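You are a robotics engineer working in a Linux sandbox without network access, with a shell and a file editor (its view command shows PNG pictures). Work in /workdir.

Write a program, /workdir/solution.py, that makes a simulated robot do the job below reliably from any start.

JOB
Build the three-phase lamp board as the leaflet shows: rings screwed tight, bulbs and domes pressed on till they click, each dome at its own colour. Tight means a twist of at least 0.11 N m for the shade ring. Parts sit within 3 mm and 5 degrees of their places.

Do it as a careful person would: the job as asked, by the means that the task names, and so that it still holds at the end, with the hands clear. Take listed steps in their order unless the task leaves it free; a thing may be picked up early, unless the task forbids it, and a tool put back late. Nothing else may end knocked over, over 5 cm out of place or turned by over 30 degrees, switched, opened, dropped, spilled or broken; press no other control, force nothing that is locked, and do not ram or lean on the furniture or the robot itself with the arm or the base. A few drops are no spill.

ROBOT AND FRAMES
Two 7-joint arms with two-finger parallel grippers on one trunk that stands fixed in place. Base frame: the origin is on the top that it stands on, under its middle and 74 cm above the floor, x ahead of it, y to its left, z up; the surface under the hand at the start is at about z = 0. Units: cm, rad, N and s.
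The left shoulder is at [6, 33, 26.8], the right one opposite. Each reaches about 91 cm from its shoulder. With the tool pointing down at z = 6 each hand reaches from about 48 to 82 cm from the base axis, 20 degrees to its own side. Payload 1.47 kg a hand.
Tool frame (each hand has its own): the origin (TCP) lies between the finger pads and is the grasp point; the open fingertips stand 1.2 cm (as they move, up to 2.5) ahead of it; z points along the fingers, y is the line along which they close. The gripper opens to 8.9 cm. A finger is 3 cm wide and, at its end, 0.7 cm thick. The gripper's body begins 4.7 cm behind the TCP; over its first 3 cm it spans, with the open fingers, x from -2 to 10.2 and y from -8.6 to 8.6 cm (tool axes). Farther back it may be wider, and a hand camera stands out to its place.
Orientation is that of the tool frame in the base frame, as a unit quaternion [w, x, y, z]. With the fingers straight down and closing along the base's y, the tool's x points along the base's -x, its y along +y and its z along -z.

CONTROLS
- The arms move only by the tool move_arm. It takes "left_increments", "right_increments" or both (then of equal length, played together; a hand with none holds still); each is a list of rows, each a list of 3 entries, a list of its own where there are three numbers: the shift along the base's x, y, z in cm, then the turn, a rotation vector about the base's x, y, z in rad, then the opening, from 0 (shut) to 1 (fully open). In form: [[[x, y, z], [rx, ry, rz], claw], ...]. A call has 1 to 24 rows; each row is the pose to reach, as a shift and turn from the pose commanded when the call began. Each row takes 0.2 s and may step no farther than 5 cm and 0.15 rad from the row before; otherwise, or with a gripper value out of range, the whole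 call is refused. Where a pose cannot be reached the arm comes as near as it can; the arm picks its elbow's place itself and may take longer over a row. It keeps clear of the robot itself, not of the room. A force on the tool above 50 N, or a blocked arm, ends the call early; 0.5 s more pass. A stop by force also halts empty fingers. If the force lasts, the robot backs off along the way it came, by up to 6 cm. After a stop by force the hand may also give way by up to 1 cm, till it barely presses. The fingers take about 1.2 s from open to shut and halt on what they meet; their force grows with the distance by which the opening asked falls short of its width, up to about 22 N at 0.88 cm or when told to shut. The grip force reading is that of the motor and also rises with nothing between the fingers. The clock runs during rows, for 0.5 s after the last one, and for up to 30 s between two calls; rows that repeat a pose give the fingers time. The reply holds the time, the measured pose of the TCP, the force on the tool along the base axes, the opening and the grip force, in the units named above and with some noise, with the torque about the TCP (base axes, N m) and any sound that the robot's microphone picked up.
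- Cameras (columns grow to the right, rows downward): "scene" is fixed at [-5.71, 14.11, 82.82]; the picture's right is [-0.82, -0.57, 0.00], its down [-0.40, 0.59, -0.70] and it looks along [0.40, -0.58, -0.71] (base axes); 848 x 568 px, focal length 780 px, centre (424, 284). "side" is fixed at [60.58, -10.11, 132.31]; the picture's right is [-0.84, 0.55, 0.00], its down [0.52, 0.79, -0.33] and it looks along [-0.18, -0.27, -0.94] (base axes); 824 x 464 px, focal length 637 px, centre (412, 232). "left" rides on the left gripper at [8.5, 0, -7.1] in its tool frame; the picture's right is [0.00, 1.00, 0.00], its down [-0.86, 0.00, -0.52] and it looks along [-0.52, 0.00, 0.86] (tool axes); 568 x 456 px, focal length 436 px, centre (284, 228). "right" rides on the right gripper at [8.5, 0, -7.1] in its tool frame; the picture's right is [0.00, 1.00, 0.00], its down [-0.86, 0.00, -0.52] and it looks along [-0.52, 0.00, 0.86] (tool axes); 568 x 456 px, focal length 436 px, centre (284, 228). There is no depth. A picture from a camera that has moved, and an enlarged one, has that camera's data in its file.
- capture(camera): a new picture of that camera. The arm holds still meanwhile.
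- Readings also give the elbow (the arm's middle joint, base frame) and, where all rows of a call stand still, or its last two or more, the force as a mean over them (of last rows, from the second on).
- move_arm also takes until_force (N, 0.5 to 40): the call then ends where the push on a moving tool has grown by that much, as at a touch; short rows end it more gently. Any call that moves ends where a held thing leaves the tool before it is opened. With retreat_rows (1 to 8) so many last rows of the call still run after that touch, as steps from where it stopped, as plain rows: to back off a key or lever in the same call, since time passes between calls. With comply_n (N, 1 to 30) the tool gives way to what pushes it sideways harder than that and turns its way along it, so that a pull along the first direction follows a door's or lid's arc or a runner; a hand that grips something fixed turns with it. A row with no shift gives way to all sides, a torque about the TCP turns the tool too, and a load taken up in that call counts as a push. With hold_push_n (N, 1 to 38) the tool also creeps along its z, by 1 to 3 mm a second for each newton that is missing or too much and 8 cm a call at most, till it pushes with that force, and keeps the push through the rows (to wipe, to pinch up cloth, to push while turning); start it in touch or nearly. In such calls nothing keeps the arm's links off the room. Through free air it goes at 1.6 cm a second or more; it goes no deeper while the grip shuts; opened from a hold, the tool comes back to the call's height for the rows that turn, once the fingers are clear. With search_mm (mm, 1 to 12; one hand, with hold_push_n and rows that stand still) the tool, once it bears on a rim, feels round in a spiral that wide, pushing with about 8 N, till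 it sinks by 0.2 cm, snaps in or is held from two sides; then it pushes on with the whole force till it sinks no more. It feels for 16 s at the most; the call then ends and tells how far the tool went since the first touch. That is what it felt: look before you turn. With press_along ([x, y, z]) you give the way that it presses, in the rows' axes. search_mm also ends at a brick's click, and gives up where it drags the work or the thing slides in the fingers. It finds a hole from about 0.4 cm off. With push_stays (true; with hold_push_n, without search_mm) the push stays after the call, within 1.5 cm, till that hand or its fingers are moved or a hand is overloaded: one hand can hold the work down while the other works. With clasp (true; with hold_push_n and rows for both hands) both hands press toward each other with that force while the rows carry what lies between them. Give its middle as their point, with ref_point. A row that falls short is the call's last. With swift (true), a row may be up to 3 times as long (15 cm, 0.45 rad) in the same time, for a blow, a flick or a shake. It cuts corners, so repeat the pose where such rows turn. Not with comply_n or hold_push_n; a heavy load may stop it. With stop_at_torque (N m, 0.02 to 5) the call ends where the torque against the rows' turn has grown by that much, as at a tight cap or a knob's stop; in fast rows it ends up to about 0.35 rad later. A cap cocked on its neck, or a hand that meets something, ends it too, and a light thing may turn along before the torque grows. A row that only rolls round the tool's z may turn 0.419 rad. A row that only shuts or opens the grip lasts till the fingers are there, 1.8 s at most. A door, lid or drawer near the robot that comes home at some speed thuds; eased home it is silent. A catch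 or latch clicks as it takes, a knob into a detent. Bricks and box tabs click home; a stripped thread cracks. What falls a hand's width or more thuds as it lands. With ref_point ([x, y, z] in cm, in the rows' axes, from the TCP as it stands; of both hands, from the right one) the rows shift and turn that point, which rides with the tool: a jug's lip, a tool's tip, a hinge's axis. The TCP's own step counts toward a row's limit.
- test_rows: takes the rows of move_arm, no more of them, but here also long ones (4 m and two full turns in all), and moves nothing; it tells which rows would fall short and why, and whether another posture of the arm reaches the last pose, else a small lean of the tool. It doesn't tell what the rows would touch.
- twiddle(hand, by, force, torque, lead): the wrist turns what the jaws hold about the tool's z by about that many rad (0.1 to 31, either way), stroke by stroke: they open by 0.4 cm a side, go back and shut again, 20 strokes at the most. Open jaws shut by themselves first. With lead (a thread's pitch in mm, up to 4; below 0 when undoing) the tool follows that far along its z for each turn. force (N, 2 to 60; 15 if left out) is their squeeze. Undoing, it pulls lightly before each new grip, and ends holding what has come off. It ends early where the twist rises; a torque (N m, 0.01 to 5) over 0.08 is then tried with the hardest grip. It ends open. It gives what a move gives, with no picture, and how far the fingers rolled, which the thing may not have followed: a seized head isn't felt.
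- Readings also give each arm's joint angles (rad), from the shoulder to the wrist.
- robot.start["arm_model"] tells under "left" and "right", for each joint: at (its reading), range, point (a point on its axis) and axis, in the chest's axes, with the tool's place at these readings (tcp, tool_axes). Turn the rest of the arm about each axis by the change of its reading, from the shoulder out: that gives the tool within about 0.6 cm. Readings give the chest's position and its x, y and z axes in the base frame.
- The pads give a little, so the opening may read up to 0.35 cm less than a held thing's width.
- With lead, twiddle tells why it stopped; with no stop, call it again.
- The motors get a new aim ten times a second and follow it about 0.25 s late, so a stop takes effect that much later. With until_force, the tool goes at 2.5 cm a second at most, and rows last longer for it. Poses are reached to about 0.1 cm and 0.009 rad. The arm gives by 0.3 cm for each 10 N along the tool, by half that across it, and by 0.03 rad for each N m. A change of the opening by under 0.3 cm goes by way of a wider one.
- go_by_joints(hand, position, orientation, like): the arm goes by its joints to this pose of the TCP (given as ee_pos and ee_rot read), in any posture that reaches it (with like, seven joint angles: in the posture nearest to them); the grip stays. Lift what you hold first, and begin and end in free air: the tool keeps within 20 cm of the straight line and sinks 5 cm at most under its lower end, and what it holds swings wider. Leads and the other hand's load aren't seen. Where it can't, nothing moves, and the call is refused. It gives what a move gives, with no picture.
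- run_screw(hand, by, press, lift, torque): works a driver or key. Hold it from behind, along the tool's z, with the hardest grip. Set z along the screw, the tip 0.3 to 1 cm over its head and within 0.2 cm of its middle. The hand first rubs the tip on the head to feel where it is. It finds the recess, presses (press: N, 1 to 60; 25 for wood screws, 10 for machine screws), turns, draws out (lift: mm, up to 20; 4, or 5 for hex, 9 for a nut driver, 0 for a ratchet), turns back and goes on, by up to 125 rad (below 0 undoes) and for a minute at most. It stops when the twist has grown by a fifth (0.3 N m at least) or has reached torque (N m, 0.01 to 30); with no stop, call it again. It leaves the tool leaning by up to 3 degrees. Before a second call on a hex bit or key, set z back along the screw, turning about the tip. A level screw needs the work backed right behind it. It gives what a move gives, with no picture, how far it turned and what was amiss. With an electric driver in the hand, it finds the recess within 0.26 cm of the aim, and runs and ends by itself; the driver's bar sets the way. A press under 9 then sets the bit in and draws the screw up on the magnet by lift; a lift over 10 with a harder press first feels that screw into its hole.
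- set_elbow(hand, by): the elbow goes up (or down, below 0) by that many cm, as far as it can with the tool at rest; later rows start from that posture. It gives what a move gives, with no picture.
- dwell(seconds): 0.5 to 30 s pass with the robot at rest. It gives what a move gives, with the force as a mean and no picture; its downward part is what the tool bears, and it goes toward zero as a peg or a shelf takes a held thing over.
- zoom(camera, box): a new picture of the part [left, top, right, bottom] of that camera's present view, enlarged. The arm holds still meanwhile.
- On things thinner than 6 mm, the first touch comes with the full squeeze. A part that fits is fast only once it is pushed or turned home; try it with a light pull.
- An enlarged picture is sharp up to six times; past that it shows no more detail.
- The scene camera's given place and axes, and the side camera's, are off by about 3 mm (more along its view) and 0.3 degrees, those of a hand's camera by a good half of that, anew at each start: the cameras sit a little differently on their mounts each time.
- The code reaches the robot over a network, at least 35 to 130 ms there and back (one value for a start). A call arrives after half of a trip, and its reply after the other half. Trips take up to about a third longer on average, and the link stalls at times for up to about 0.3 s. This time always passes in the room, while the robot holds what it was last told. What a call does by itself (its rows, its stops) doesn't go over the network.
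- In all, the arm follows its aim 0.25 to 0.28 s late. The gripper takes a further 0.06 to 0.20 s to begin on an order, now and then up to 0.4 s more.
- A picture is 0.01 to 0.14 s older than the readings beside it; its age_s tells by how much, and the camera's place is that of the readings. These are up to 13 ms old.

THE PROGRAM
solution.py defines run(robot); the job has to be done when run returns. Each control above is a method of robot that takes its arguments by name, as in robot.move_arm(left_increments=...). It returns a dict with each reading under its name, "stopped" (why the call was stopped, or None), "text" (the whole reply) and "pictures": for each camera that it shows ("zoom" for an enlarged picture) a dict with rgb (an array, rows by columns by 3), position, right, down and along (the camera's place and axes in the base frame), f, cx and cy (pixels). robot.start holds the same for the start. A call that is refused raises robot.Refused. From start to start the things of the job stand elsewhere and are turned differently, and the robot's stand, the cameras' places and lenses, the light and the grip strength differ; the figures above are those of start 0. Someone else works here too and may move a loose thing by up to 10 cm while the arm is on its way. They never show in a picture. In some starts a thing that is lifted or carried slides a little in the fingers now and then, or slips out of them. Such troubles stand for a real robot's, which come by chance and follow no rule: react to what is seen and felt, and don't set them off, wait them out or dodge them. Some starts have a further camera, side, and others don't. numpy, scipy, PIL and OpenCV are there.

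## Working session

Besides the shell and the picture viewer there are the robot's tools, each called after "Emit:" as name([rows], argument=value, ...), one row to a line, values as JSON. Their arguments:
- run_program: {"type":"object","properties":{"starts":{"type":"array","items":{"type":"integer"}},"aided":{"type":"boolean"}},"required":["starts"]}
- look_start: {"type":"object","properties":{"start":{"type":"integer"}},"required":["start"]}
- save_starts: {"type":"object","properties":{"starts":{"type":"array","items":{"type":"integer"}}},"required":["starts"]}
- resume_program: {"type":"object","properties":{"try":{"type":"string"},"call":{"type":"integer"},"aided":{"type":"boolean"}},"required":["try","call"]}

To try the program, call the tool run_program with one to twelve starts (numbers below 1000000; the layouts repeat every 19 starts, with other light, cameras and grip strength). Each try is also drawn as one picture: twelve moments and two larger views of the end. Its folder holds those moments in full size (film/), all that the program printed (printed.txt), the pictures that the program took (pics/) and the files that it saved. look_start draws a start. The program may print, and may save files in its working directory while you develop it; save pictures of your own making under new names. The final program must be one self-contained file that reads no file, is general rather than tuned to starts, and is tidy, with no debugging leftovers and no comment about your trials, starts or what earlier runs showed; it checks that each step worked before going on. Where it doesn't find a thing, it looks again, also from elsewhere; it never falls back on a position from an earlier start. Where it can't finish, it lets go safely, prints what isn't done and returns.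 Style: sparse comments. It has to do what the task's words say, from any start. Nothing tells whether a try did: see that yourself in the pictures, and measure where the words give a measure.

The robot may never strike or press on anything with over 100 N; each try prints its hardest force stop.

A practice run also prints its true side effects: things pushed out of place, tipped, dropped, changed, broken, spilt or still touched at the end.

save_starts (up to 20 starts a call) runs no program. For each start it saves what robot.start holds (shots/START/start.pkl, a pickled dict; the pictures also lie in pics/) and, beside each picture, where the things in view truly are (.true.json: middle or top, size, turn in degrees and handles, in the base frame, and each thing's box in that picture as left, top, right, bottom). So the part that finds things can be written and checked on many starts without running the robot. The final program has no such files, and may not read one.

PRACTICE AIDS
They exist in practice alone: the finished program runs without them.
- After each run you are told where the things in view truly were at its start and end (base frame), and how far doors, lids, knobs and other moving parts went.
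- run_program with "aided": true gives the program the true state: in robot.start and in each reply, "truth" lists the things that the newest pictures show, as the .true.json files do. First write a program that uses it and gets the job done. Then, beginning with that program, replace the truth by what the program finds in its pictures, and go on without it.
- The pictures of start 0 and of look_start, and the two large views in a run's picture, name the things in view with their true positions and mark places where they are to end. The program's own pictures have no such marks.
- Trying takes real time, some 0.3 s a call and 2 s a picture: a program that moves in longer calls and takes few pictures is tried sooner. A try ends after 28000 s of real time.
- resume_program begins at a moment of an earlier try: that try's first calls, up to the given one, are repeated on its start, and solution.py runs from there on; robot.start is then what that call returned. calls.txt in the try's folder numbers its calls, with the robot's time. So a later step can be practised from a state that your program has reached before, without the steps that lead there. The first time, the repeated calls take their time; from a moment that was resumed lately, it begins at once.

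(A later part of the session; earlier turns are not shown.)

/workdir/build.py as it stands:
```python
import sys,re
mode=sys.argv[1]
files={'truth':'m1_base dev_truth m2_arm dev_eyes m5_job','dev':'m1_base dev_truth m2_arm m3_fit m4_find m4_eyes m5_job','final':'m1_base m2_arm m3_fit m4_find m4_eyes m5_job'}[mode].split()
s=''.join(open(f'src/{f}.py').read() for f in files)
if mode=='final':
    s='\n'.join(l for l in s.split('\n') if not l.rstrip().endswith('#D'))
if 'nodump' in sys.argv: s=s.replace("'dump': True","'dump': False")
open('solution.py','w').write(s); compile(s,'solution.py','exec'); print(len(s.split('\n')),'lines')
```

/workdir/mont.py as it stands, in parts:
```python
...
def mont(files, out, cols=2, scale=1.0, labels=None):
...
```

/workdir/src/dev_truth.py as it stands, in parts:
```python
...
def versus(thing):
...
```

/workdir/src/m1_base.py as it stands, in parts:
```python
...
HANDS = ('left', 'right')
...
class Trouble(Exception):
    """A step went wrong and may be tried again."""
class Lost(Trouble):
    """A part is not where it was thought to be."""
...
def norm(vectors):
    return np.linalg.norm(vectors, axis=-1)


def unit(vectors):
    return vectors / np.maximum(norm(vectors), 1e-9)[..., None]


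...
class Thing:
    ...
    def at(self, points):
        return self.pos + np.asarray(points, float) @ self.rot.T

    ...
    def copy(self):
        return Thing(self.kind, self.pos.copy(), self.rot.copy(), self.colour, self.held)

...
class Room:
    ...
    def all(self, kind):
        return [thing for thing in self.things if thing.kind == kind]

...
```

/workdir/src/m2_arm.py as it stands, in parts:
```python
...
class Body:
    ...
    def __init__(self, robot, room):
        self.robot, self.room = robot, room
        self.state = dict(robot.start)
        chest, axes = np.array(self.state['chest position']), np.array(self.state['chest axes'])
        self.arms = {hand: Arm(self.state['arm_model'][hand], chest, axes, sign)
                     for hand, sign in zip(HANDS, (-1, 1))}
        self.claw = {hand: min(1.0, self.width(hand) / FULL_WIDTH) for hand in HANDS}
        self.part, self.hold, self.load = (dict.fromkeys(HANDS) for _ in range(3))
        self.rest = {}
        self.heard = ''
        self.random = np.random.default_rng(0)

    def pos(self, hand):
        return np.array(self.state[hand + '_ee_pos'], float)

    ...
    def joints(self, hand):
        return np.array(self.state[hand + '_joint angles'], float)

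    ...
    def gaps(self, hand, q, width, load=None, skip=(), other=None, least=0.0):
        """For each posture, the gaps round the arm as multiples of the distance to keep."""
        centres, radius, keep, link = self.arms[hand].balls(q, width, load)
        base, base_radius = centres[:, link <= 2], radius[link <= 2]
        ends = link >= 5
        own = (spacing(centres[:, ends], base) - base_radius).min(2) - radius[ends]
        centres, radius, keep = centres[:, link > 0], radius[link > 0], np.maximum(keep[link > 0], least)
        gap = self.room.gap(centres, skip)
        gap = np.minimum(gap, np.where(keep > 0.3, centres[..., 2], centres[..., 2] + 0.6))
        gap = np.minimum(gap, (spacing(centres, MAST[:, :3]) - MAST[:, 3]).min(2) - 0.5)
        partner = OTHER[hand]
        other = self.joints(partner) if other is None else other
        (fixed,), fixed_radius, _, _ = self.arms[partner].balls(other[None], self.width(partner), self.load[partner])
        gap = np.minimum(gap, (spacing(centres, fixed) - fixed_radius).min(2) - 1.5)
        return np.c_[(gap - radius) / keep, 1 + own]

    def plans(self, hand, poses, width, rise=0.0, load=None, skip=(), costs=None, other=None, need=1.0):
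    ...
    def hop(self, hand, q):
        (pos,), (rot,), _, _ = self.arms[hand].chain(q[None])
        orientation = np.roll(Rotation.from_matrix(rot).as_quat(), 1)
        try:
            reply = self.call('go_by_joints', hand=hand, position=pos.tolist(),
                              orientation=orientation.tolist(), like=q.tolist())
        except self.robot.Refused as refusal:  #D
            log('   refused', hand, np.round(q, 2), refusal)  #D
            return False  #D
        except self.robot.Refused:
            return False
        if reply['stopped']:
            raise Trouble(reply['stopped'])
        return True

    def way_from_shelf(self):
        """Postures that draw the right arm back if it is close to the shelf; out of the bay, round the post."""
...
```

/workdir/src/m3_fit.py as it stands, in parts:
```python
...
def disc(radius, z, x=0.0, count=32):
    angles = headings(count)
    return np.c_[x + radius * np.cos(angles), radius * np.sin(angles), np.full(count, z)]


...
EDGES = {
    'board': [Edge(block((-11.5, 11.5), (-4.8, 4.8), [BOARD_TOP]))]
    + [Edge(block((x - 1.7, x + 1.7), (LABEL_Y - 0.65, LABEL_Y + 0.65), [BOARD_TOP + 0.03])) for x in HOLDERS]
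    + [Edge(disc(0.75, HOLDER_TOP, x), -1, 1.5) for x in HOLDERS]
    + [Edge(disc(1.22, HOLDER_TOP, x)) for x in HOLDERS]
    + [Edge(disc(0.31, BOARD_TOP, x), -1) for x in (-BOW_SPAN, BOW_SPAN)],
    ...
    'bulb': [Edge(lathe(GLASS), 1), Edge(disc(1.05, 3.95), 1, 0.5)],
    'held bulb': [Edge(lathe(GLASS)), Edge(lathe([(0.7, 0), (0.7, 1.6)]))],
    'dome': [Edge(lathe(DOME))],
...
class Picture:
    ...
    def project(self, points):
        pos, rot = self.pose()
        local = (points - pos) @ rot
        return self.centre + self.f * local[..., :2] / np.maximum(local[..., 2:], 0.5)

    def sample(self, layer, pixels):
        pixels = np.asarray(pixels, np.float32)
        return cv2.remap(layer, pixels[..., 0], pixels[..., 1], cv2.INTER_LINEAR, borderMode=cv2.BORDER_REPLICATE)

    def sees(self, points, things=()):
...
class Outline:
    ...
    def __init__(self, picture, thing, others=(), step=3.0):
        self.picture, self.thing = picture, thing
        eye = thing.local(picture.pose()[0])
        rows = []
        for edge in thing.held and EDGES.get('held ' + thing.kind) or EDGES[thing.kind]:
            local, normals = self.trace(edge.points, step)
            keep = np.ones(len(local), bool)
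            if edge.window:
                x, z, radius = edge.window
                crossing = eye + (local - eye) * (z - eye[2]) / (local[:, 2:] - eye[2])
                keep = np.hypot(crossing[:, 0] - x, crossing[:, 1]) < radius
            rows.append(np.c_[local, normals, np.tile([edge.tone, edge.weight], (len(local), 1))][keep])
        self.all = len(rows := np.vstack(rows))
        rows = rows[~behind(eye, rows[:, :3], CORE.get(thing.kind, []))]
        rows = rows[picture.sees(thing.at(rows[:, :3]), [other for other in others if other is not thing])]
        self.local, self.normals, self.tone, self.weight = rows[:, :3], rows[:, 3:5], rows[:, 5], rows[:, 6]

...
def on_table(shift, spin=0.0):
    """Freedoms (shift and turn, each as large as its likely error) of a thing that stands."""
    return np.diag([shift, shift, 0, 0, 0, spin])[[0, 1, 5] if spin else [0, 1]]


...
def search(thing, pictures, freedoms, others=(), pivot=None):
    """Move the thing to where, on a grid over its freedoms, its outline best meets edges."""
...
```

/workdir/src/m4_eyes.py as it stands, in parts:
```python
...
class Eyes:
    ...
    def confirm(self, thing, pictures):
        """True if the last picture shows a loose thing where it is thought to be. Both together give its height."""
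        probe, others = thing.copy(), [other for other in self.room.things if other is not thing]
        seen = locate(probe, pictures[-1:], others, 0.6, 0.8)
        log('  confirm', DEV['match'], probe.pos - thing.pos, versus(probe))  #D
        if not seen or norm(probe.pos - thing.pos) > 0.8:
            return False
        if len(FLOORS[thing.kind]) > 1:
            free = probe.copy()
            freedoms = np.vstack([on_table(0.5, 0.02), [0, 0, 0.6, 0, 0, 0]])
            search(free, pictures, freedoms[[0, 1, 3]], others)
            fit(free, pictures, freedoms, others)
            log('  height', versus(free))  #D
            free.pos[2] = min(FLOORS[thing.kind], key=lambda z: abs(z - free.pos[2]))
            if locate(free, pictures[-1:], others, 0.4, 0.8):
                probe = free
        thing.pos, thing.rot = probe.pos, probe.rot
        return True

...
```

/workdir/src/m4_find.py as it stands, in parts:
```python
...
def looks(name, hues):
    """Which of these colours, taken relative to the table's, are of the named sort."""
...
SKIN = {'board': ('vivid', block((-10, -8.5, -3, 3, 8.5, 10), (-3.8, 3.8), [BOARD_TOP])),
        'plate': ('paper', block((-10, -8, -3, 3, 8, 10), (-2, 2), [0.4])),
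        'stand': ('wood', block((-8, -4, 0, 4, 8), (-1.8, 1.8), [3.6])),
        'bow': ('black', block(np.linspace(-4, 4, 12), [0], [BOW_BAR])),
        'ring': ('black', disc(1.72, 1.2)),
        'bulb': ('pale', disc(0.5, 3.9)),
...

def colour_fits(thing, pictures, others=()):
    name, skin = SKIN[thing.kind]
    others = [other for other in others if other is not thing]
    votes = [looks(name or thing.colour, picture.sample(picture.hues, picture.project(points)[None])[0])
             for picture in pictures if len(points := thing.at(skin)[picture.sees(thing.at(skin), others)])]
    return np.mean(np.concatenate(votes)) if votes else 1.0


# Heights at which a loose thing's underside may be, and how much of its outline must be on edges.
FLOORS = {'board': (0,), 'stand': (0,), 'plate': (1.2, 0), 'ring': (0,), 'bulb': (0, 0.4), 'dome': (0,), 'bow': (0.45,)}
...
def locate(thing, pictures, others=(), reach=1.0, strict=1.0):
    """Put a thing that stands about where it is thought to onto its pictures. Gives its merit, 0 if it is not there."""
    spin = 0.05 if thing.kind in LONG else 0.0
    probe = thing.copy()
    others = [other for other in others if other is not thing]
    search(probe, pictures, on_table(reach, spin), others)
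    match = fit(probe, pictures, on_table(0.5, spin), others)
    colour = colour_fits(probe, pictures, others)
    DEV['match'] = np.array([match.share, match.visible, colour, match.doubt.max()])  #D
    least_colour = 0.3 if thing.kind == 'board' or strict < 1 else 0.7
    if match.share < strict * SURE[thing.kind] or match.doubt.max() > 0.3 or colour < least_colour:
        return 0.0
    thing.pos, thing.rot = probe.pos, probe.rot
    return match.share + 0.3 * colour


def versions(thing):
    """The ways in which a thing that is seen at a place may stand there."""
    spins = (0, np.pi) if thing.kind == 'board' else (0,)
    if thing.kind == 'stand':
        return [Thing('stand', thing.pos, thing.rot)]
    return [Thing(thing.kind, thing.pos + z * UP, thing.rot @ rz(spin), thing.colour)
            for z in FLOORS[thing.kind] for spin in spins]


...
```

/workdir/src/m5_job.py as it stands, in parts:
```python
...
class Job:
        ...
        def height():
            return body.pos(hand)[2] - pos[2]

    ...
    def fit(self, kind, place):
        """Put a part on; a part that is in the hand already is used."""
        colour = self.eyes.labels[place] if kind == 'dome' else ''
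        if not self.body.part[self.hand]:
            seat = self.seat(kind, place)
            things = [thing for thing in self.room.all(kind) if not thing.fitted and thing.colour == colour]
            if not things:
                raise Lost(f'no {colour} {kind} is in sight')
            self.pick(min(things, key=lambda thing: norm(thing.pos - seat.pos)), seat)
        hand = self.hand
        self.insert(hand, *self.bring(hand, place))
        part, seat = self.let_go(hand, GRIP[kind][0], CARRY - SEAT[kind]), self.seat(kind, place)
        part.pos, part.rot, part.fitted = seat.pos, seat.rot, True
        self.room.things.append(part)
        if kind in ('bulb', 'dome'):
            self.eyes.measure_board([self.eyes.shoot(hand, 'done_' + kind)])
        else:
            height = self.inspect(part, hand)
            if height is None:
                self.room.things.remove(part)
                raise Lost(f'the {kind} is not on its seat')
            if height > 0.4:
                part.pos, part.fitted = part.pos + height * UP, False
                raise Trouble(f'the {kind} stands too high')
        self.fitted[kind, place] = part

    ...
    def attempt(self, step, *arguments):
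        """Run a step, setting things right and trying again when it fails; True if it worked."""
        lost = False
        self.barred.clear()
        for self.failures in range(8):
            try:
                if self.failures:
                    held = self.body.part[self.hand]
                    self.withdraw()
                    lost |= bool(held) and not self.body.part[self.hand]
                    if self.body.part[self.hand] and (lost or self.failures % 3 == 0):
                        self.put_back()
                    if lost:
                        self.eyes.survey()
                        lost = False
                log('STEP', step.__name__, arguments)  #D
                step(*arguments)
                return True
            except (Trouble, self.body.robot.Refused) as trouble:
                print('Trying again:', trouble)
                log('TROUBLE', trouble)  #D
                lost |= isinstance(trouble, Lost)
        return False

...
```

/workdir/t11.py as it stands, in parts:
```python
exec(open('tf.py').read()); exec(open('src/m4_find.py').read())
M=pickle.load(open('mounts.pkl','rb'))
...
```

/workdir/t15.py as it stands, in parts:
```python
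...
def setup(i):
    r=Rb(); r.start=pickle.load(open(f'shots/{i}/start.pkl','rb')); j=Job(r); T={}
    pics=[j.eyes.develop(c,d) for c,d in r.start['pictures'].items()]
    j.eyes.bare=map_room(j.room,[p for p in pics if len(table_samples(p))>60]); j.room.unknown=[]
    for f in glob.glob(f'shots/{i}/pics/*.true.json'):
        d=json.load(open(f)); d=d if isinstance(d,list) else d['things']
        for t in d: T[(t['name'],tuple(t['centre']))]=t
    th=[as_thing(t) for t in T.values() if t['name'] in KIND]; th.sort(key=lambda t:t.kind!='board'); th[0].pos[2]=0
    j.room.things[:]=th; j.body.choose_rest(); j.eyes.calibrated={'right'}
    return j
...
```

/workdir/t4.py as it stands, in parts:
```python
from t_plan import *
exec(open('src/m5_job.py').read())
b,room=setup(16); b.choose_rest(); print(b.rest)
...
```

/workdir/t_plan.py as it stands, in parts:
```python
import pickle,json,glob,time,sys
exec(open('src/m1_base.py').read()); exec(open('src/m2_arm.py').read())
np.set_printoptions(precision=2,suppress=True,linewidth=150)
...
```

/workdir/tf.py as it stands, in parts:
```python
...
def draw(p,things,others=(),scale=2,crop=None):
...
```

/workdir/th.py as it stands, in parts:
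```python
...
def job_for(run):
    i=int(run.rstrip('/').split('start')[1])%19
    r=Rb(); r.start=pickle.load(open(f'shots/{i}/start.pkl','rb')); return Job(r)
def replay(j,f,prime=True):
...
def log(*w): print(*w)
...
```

View /workdir/v/a.png

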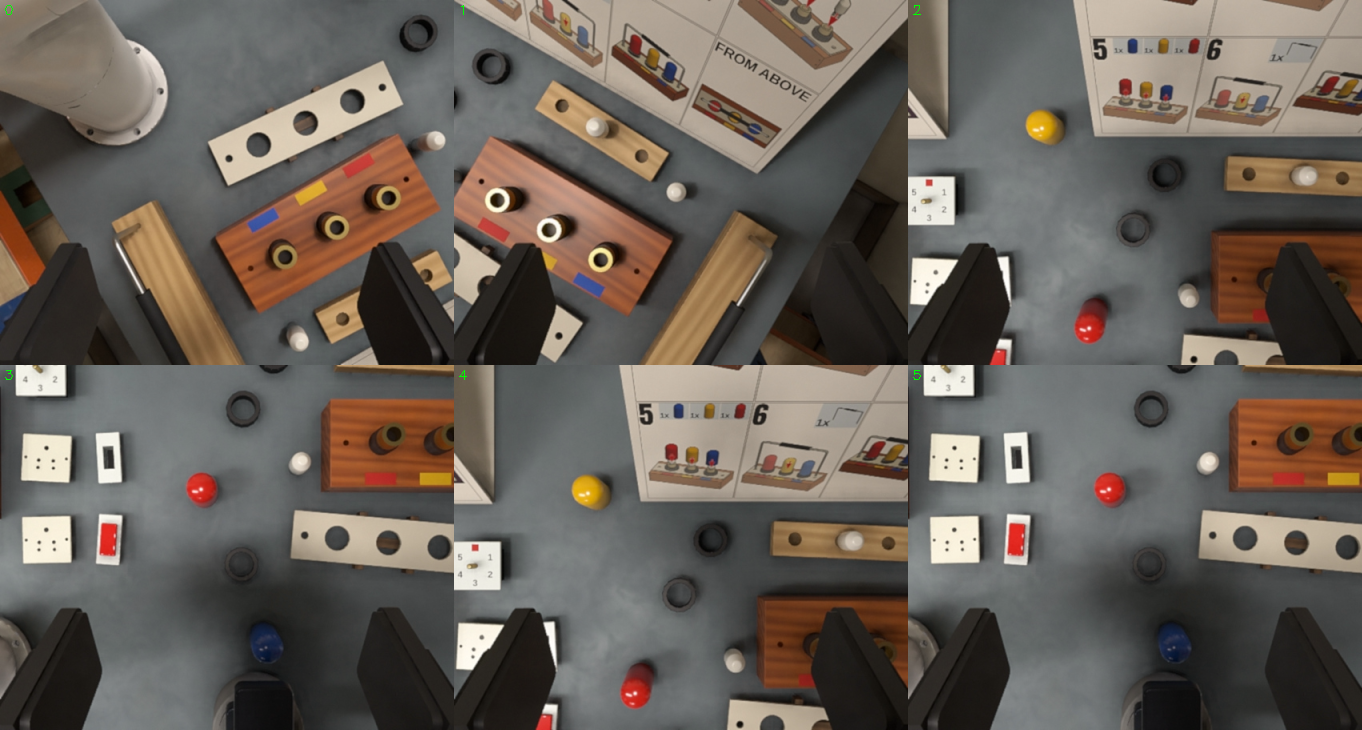

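```bash
cd /workdir && python3 - <<'EOF'
p='src/m4_eyes.py'; s=open(p).read()
a=s.index("        if len(FLOORS[thing.kind]) > 1:"); b=s.index("        thing.pos, thing.rot = probe.pos, probe.rot\n        return True\n\n    def crowding")
s=s[:a]+'''        if len(FLOORS[thing.kind]) > 1:
            settled = on_its_floor(probe, pictures, others)
            if locate(settled, pictures[-1:], others, 0.4, 0.8):
                probe = settled
'''+s[b:]
s=s.replace("Both together give its height.","All of them tell what it stands on.")
open(p,'w').write(s)
p='src/m4_find.py'; s=open(p).read()
s=s.replace('''def versions(thing):''','''def on_its_floor(thing, pictures, others):
    """A bulb with wood all round it is in its block; the plate's height comes from the pictures together."""
    probe = thing.copy()
    if thing.kind == 'bulb':
        collar = probe.pos * [1, 1, 0] + disc(1.45, 1.4)
        wood = share_of('wood', collar, pictures, others + [thing])
        log('  wood', round(wood, 2))  #D
        probe.pos[2] = FLOORS['bulb'][int(wood > 0.65)]
    else:
        freedoms = np.vstack([on_table(0.5, 0.02), [0, 0, 0.6, 0, 0, 0]])
        search(probe, pictures, freedoms[[0, 1, 3]], others)
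        fit(probe, pictures, freedoms, others)
        log('  height', versus(probe))  #D
        probe.pos[2] = min(FLOORS[thing.kind], key=lambda z: abs(z - probe.pos[2]))
    return probe


def versions(thing):''')
a=s.index("def colour_fits"); b=s.index("# Heights at which a loose")
s=s[:a]+'''def share_of(name, points, pictures, things):
    """The share of these points, where no thing hides them, that is of the named colour."""
    votes = [looks(name, picture.sample(picture.hues, picture.project(seen)[None])[0])
             for picture in pictures if len(seen := points[picture.sees(points, things)])]
    return np.mean(np.concatenate(votes)) if votes else 1.0


def colour_fits(thing, pictures, others):
    name, skin = SKIN[thing.kind]
    return share_of(name or thing.colour, thing.at(skin), pictures, others)


'''+s[b:]
open(p,'w').write(s)
EOF
grep -n "colour_fits" src/*.py; cat > t17.py <<'EOF'
from th import *
import tf
L=[]
tf.log=lambda *w: L.append(w)
for run in sys.argv[1:]:
    j=job_for(run); out=[]
    for f in sorted(glob.glob(run+'/d*_low_bulb.pkl')):
        n=int(f.split('/d')[-1][:3]); g=glob.glob(f'{run}/d{n-1:03d}_*')[0]; k=f.split('_')[-1][:-4]
        a=replay(j,g); b=replay(j,f); tool=j.body.pos(b.r['camera']); L.clear()
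        t=min(j.room.all(k),key=lambda t:norm((t.pos-tool)[:2])); j.eyes.confirm(t,[a,b])
        out.append(f"{[float(w[1]) for w in L if 'wood' in w[0]]} z{t.pos[2]:.1f} "+versus(t).split('err')[1].split('yaw')[0])
    print(run[5:],' '.join(out))
EOF
python3 t17.py runs/026_* runs/027_*
```

```text
src/m4_eyes.py:255:        colour = colour_fits(probe, pictures, others)
src/m4_find.py:119:def colour_fits(thing, pictures, others):
src/m4_find.py:136:    colour = colour_fits(probe, pictures, others)
026_start0 [0.05] z0.0  [-0.01 -0.01  0.03]  [1.0] z0.4  [-0.03  0.    0.02]  [0.28] z0.0  [-0.03  0.02  0.03] 
026_start1 [0.43] z0.0  [ 0.04 -0.04  0.03]  [0.02] z0.0  [ 0.03 -0.03  0.03]  [0.0] z0.0  [ 0.07 -0.04  0.03] 
026_start2 [0.37] z0.0  [-0.11  0.09  0.03]  [] z0.4  [-0.04  0.03  0.02]  [1.0] z0.4  [-0.05  0.08  0.02]  [0.0] z0.0  [-0.04 -0.01  0.03] 
026_start3 [0.23] z0.0  [ 0.02 -0.07  0.03]  [0.0] z0.0  [ 0.01 -0.05  0.03]  [0.0] z0.0  [ 0.01 -0.03  0.03] 
026_start4 [0.02] z0.0  [-0.02  0.05  0.03]  [] z0.0  [-0.05  0.06  0.03]  [] z0.0  [-0.03  0.03  0.03]  [0.0] z0.0  [0.08 0.02 0.03] 
026_start5 [0.0] z0.0  [-0.03 -0.01  0.03]  [1.0] z0.4  [-0.05 -0.07  0.02]  [1.0] z0.4  [-0.02  0.    0.02] 
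027_start11 [0.0] z0.0  [0.06 0.05 0.03]  [1.0] z0.4  [0.07 0.15 0.02]  [0.0] z0.0  [-0.06  0.06  0.03] 
027_start13 [0.07] z0.0  [0.06 0.02 0.03]  [0.0] z0.0  [ 0.1  -0.03  0.03]  [0.0] z0.0  [ 0.04 -0.01  0.03] 
027_start14 [1.0] z0.4  [0.11 0.04 0.02]  [0.0] z0.0  [ 0.12 -0.    0.03]  [0.0] z0.0  [ 0.16 -0.04  0.03] 
027_start15 [0.0] z0.0  [-0.04 -0.02  0.03]  [0.0] z0.0  [0.04 0.01 0.03]  [] z0.4  [0.02 0.05 0.02]  [] z0.4  [0.02 0.05 0.02] 
027_start16 
027_start17 [0.0] z0.0  [-0.02  0.1   0.03]  [0.0] z0.0  [0.01 0.02 0.03]  [0.0] z0.0  [-0.03  0.02  0.03] 
027_start18 [0.0] z0.0  [-0.03  0.16  0.03]  [1.0] z0.4  [-0.1   0.2   0.02]  [1.0] z0.4  [-0.07 -0.05  0.02] 
027_start22 
027_start27 [0.39] z0.0  [-0.07 -0.02  0.03]  [0.0] z0.0  [-0.12  0.03  0.03]  [0.0] z0.0  [-0.07 -0.07  0.03] 
027_start6 [1.0] z0.4  [-0.09 -0.06  0.02]  [0.09] z0.0  [-0.07 -0.02  0.03]  [0.25] z0.0  [-0.08  0.03  0.03] 
027_start7 [0.36] z0.0  [ 0.03 -0.01  0.03]  [0.0] z0.0  [ 0.   -0.    0.03]  [0.0] z0.0  [ 0.05 -0.03  0.03] 
027_start9 [0.0] z0.0  [-0.03  0.08  0.03]  [0.45] z0.0  [-0.    0.14  0.03]  [0.0] z0.0  [-0.03  0.07  0.03] 
```

```bash
cd /workdir && grep -h "confirm" runs/026_start2/log.txt runs/026_start4/log.txt runs/027_start15/log.txt | grep bulb | cut -c1-150; cat > t32.py <<'EOF'
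from th import *
ims=[]
for run in ('runs/026_start2','runs/026_start4','runs/027_start15'):
    j=job_for(run)
    for f in sorted(glob.glob(run+'/d*_low_bulb.pkl')):
        b=replay(j,f); tool=j.body.pos(b.r['camera'])
        t=min(j.room.all('bulb'),key=lambda t:norm((t.pos-tool)[:2]))
        ims.append(draw(b,[t],j.room.things,2,140))
mont(ims,'v/a.png',6,0.9)
EOF
python3 t32.py
```

```text
[302 538s]   confirm [0.79 0.97 1.   0.04] [-0.02  0.05  0.  ] bulb [ 45.19 -11.71   0.  ] yaw 0.0 tilt 0.0 | err [-0.11  0.09  0.03] yaw -51.0 tilt 0
[329 570s]   confirm [0.44 0.97 1.   0.05] [0. 0. 0.] bulb [ 45.16 -20.67   0.4 ] yaw 0.0 tilt 0.0 | err [-0.04  0.03  0.02] yaw -85.0 tilt 0
[335 576s]   confirm [0.49 0.96 1.   0.04] [0.   0.06 0.  ] bulb [ 45.15 -20.62   0.4 ] yaw 0.0 tilt 0.0 | err [-0.05  0.08  0.02] yaw -85.0 tilt 0
[365 616s]   confirm [0.79 0.96 0.81 0.04] [-0.02 -0.02  0.  ] bulb [ 50.46 -26.61   0.  ] yaw 0.0 tilt 0.0 | err [-0.04 -0.01  0.03] yaw 155.0 tilt 0
[294 490s]   confirm [0.7  0.96 0.94 0.04] [0.01 0.04 0.  ] bulb [ 50.88 -23.15   0.  ] yaw 0.0 tilt 0.0 | err [-0.02  0.05  0.03] yaw -18.0 tilt 0
[321 521s]   confirm [0.79 0.97 0.25 0.04] [0. 0. 0.] bulb [ 50.55 -31.54   0.  ] yaw 0.0 tilt 0.0 | err [-0.05  0.06  0.03] yaw 140.0 tilt 0
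[328 528s]   confirm [0.8  0.97 0.22 0.03] [0. 0. 0.] bulb [ 50.57 -31.57   0.  ] yaw 0.0 tilt 0.0 | err [-0.03  0.03  0.03] yaw 140.0 tilt 0
[352 555s]   confirm [0.75 0.97 0.59 0.03] [0.07 0.02 0.  ] bulb [ 45.68 -46.78   0.  ] yaw 0.0 tilt 0.0 | err [0.08 0.02 0.03] yaw 62.0 tilt 0
[310 547s]   confirm [0.61 0.97 1.   0.04] [-0.   -0.02  0.  ] bulb [ 43.27 -15.11   0.  ] yaw 0.0 tilt 0.0 | err [-0.03 -0.01  0.03] yaw 67.0 tilt 0
[336 578s]   confirm [0.5  0.96 1.   0.04] [0.02 0.01 0.  ] bulb [ 43.01 -40.59   0.4 ] yaw 0.0 tilt 0.0 | err [ 0.21 -0.09  0.43] yaw 58.0 tilt 0 BIG
[367 613s]   confirm [0.41 0.96 0.56 0.06] [0. 0. 0.] bulb [ 48.12 -35.05   0.4 ] yaw 0.0 tilt 0.0 | err [0.02 0.05 0.02] yaw -92.0 tilt 0
[373 618s]   confirm [0.44 0.96 0.59 0.05] [0. 0. 0.] bulb [ 48.12 -35.05   0.4 ] yaw 0.0 tilt 0.0 | err [0.02 0.05 0.02] yaw -92.0 tilt 0
```

View /workdir/v/a.png

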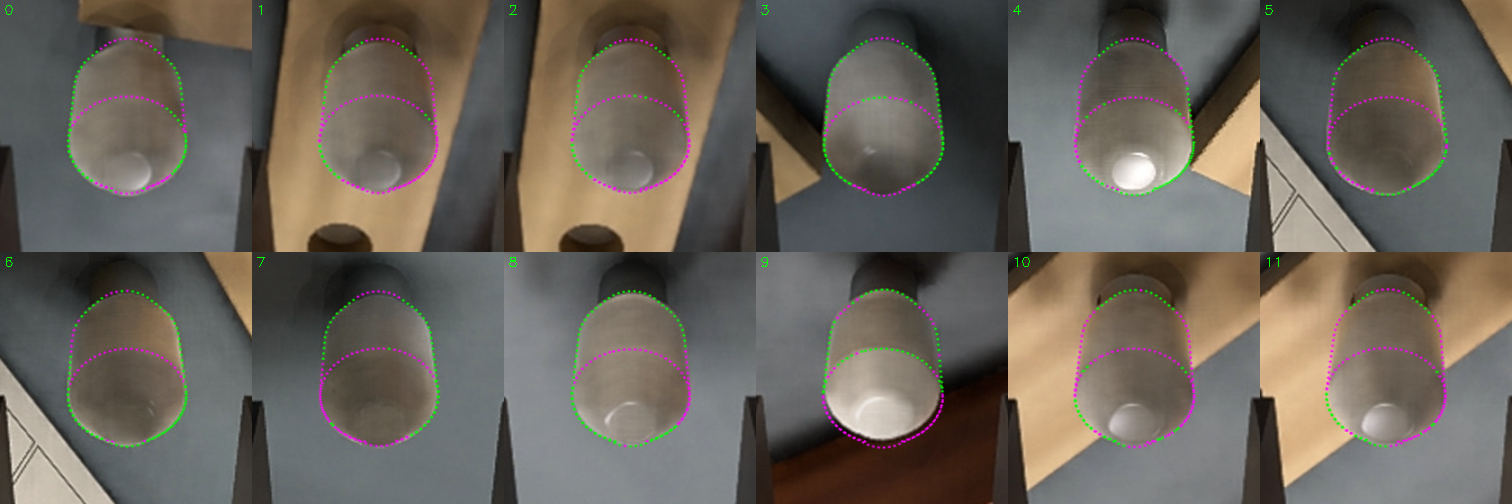

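```bash
cd /workdir && python3 - <<'EOF'
p='src/m3_fit.py'; s=open(p).read()
s=s.replace("'held bulb': [","'shaded bulb': [")
s=s.replace('''        rows = []
        for edge in thing.held and EDGES.get('held ' + thing.kind) or EDGES[thing.kind]:
''','''        shaded = thing.kind == 'bulb' and (thing.held or norm(eye) < 21)
        rows = []
        for edge in EDGES['shaded bulb' if shaded else 'held ring' if thing.held and thing.kind == 'ring' else thing.kind]:
''')
open(p,'w').write(s)
p='src/m4_find.py'; s=open(p).read()
s=s.replace("    least_colour = 0.3 if thing.kind == 'board' or strict < 1 else 0.7\n","    least_colour = 0.3 if thing.kind == 'board' else 0.7 if strict == 1 else 0.0\n")
open(p,'w').write(s)
EOF
sed -i 's/j.eyes.confirm(t,\[a,b\])/j.eyes.confirm(t,[a,b]); sh=[w[1][0] for w in L if "confirm" in w[0]][0]/; s/out.append(f"{\[/out.append(f"{sh:.2f}{[/' t17.py; python3 t17.py runs/026_* runs/027_*
```

```text
026_start0 0.91[0.05] z0.0  [-0.01 -0.    0.03]  0.82[1.0] z0.4  [-0.02  0.01  0.02]  0.84[0.28] z0.0  [0.04 0.08 0.03] 
026_start1 0.92[0.43] z0.0  [ 0.03 -0.04  0.03]  0.86[0.02] z0.0  [ 0.04 -0.03  0.03]  0.78[0.0] z0.0  [ 0.06 -0.05  0.03] 
026_start2 0.83[0.37] z0.0  [-0.11  0.09  0.03]  0.77[1.0] z0.4  [-0.02  0.03  0.02]  0.80[1.0] z0.4  [-0.03  0.02  0.02]  0.91[0.0] z0.0  [-0.01  0.04  0.03] 
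026_start3 0.94[0.25] z0.0  [ 0.02 -0.07  0.03]  0.85[0.0] z0.0  [-0.07 -0.08  0.03]  0.86[0.0] z0.0  [-0.05 -0.06  0.03] 
026_start4 0.92[0.0] z0.0  [-0.05  0.05  0.03]  0.92[0.0] z0.0  [-0.    0.08  0.03]  0.90[0.0] z0.0  [-0.02  0.04  0.03]  0.93[0.0] z0.0  [0.07 0.02 0.03] 
026_start5 0.98[0.0] z0.0  [-0.03 -0.01  0.03]  0.80[1.0] z0.4  [-0.05 -0.08  0.02]  0.81[1.0] z0.4  [-0.02 -0.02  0.02] 
027_start11 0.97[0.0] z0.0  [0.06 0.05 0.03]  0.86[1.0] z0.4  [0.08 0.14 0.02]  0.91[0.0] z0.0  [-0.05  0.06  0.03] 
027_start13 0.95[0.07] z0.0  [0.06 0.02 0.03]  0.90[0.0] z0.0  [ 0.09 -0.03  0.03]  0.89[0.0] z0.0  [ 0.04 -0.01  0.03] 
027_start14 0.86[1.0] z0.4  [0.11 0.03 0.02]  0.96[0.0] z0.0  [ 0.11 -0.    0.03]  0.95[0.0] z0.0  [ 0.16 -0.04  0.03] 
027_start15 0.87[0.0] z0.0  [-0.02 -0.01  0.03]  0.92[0.0] z0.0  [0.05 0.01 0.03]  0.72[1.0] z0.4  [0.05 0.04 0.02]  0.73[1.0] z0.4  [0.02 0.03 0.02] 
027_start16 
027_start17 0.93[0.0] z0.0  [-0.02  0.1   0.03]  0.90[0.0] z0.0  [0.01 0.02 0.03]  0.90[0.0] z0.0  [-0.02  0.01  0.03] 
027_start18 0.97[0.0] z0.0  [-0.03  0.15  0.03]  0.83[1.0] z0.4  [-0.06  0.12  0.02]  0.78[1.0] z0.4  [-0.02  0.    0.02] 
027_start22 
027_start27 0.90[0.39] z0.0  [-0.07 -0.01  0.03]  0.90[0.0] z0.0  [-0.11  0.03  0.03]  0.91[0.0] z0.0  [-0.06 -0.06  0.03] 
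027_start6 0.85[1.0] z0.4  [-0.09 -0.06  0.02]  0.96[0.09] z0.0  [-0.06 -0.03  0.03]  0.94[0.25] z0.0  [-0.08  0.03  0.03] 
027_start7 0.89[0.36] z0.0  [ 0.03 -0.01  0.03]  0.93[0.0] z0.0  [ 0.01 -0.    0.03]  0.98[0.0] z0.0  [ 0.06 -0.04  0.03] 
027_start9 0.96[0.0] z0.0  [-0.03  0.07  0.03]  0.94[0.45] z0.0  [-0.    0.13  0.03]  0.97[0.0] z0.0  [-0.03  0.07  0.03] 
```

```bash
cd /workdir && python3 - <<'EOF'
p='src/m2_arm.py'; s=open(p).read()
s=s.replace("        return np.c_[(gap - radius) / keep, 1 + own]\n","""        bumps = [norm((q - posture) * self.PACE) / 0.3 for posture in self.bumps[hand]]
        return np.column_stack([(gap - radius) / keep, 1 + own, *bumps])
""")
s=s.replace("""        if reply['stopped']:
            raise Trouble(reply['stopped'])
        return True
""","""        if reply['stopped']:
            self.bumps[hand].append(self.joints(hand) + 0.15 * unit(q - self.joints(hand)))
            raise Trouble(reply['stopped'])
        return True
""")
s=s.replace("        self.rest = {}\n","        self.rest = {}\n        self.bumps = {hand: [] for hand in HANDS}\n")
open(p,'w').write(s)
p='src/m5_job.py'; s=open(p).read()
s=s.replace("""            except (Trouble, self.body.robot.Refused) as trouble:
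                print('Trying again:', trouble)
""","""            except Exception as trouble:
                print('Trouble:', trouble)
                if not isinstance(trouble, Trouble): log('EXCEPTION', __import__('traceback').format_exc())  #D
""")
s=s.replace("raise Lost(f'no {colour} {kind} is in sight')","raise Lost(f'the {colour or \"next\"} {kind} is not in sight')")
open(p,'w').write(s)
EOF
python3 build.py dev && timeout 500 python3 t15.py 1 16 11 2>&1 | cut -c1-400
```

```text
1979 lines
Traceback (most recent call last):
  File "/workdir/t15.py", line 19, in <module>
    j=setup(i); t0=time.time(); out=[]
  File "/workdir/t15.py", line 6, in setup
    j.eyes.bare=map_room(j.room,[p for p in pics if len(table_samples(p))>60]); j.room.unknown=[]
                                                        ~~~~~~~~~~~~~^^^
TypeError: table_samples() missing 1 required positional argument: 'room'
```

```bash
cd /workdir && sed -i "s/    pics=\[j.eyes.develop(c,d) for c,d in r.start\['pictures'\].items()\]//; s/\[p for p in pics if len(table_samples(p))>60\]/j.eyes.first_pictures/" t15.py && (timeout 560 python3 t15.py 1 16 11 5 6 13 14 15 > /tmp/a.txt 2>&1 & timeout 560 python3 t15.py 2 3 4 7 8 9 10 12 17 18 0 > /tmp/b.txt 2>&1; wait); cat /tmp/a.txt /tmp/b.txt | cut -c1-330
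```

```text
1 4 plate:l1.9/p0.25 ring:l3.2 (r1.9) ring:l3.1 (r1.9) ring:r2.9 (r1.9) bulb:l3.1 bulb:l3.1 bulb:l2.8 dome:l3.2 dome:r3.0 dome:r3.0 bow:r2.1/p0.25
16 6 plate:l1.5 ring:r3.3 (r1.9) ring:r3.1 (r1.9) ring:l1.3/p0.75 (r1.9) bulb:l3.2 bulb:l3.1 bulb:l3.0 dome:r3.1 dome:r3.1 dome:r3.2 bow:r2.1
11 5 plate:l1.9 ring:r3.6 (r1.9) ring:r3.4 (r1.9) ring:r3.2 (r1.9) bulb:r3.6 bulb:r3.4 bulb:r3.3 dome:r3.6 dome:r1.9/p0.20 dome:r3.2 bow:r2.9
5 4 plate:l2.5/p0.25 ring:r3.3 (r1.9) ring:r3.3 (r1.9) ring:r3.2 (r1.9) bulb:r3.3 bulb:l3.0 bulb:l2.9 dome:r3.3 dome:r3.3 dome:r3.2 bow:r1.8
6 5 plate:l2.5 ring:r3.4 (r1.9) ring:r3.3 (r1.9) ring:r3.1 (r1.9) bulb:l3.0 bulb:l3.1 bulb:r3.2 dome:r3.3 dome:r3.3 dome:l2.0/p0.25 bow:r2.2
13 5 plate:l2.0 ring:r3.4 (r1.9) ring:r3.2 (r1.9) ring:r1.9/p0.50 (r1.9) bulb:l3.1 bulb:l2.9 bulb:r3.2 dome:r3.4 dome:r3.3 dome:r3.1 bow:r2.3/p0.25
14 5 plate:l1.9/p0.25 ring:l3.2 (r1.9) ring:l3.1 (r1.9) ring:r3.1 (r1.9) bulb:l3.1 bulb:l3.0 bulb:l2.5/p0.25 dome:l3.2 dome:l3.1 dome:r3.2 bow:r2.0/p0.25
15 5 plate:r0.6/p0.75 ring:r3.3 (r1.9) ring:r3.0 (r1.9) ring:r1.7/p0.50 (r1.9) bulb:r3.4 bulb:r3.3 bulb:r3.4 dome:r3.3 dome:r3.3 dome:r3.3 bow:r3.3
2 4 plate:l2.5/p0.25 ring:r3.5 (r1.9) ring:r3.5 (r1.9) ring:r3.0/p0.25 (r1.9) bulb:r3.5 bulb:r3.5 bulb:r3.5 dome:r3.6 dome:r3.5 dome:r3.5 bow:r2.9
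3 5 plate:l2.5 ring:r3.3 (r1.9) ring:r3.3 (r1.9) ring:l2.9 (r1.9) bulb:r3.4 bulb:r3.4 bulb:r3.3 dome:r3.2 dome:r3.3 dome:r3.2 bow:r3.3
4 5 plate:r1.3/p0.75 ring:r3.3 (r1.9) ring:r3.3 (r1.9) ring:r2.5 (r1.9) bulb:r3.4 bulb:r3.4 bulb:r3.5 dome:r3.3 dome:r3.3 dome:r3.4 bow:r3.2
7 6 plate:l2.2 ring:r3.3 (r1.9) ring:l3.1 (r1.9) ring:r3.2 (r1.9) bulb:r3.3 bulb:r3.3 bulb:r2.6 dome:r3.3 dome:r3.2 dome:r1.9/p0.20 bow:r3.4
8 4 plate:l3.0 ring:r3.6 (r1.9) ring:r3.5 (r1.9) ring:r3.3 (r1.9) bulb:r3.6 bulb:r3.3 bulb:r3.4 dome:r3.5 dome:r3.5 dome:r3.4 bow:r2.6
9 5 plate:l1.5 ring:r3.6 (r1.9) ring:r3.4 (r1.9) ring:r3.3 (r1.9) bulb:r3.6 bulb:r3.5 bulb:r2.4/p0.50 dome:r3.6 dome:r3.2 dome:r3.4 bow:r2.9
10 5 plate:l3.1 ring:r3.6 (r1.9) ring:r3.5 (r1.9) ring:r3.4 (r1.9) bulb:r3.5 bulb:r3.5 bulb:r3.5 dome:r3.6 dome:r3.5 dome:r3.5 bow:r2.2
12 4 plate:l3.1 ring:r3.6 (r1.9) ring:r3.5 (r1.9) ring:r3.4 (r1.9) bulb:r3.5 bulb:r3.5 bulb:r3.5 dome:r3.6 dome:r3.5 dome:r3.4 bow:r3.2
17 4 plate:l3.0 ring:r3.1 (r1.9) ring:r3.3 (r1.9) ring:r3.1 (r1.9) bulb:r3.3 bulb:r2.8/p0.25 bulb:r3.3 dome:r3.3 dome:r3.3 dome:r3.3 bow:r2.9/p0.25
18 4 plate:l2.8 ring:r3.5 (r1.9) ring:r3.5 (r1.9) ring:r3.4 (r1.9) bulb:r3.5 bulb:r3.5 bulb:r3.3 dome:r3.5 dome:r3.5 dome:r3.5 bow:r2.8
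0 4 plate:r2.6 ring:r3.0 (r1.9) ring:r3.5 (r1.9) ring:r1.9/p0.50 (r1.4) bulb:r3.5 bulb:r3.6 bulb:r3.6 dome:r3.5 dome:r3.0 dome:r3.4 bow:r3.6
```

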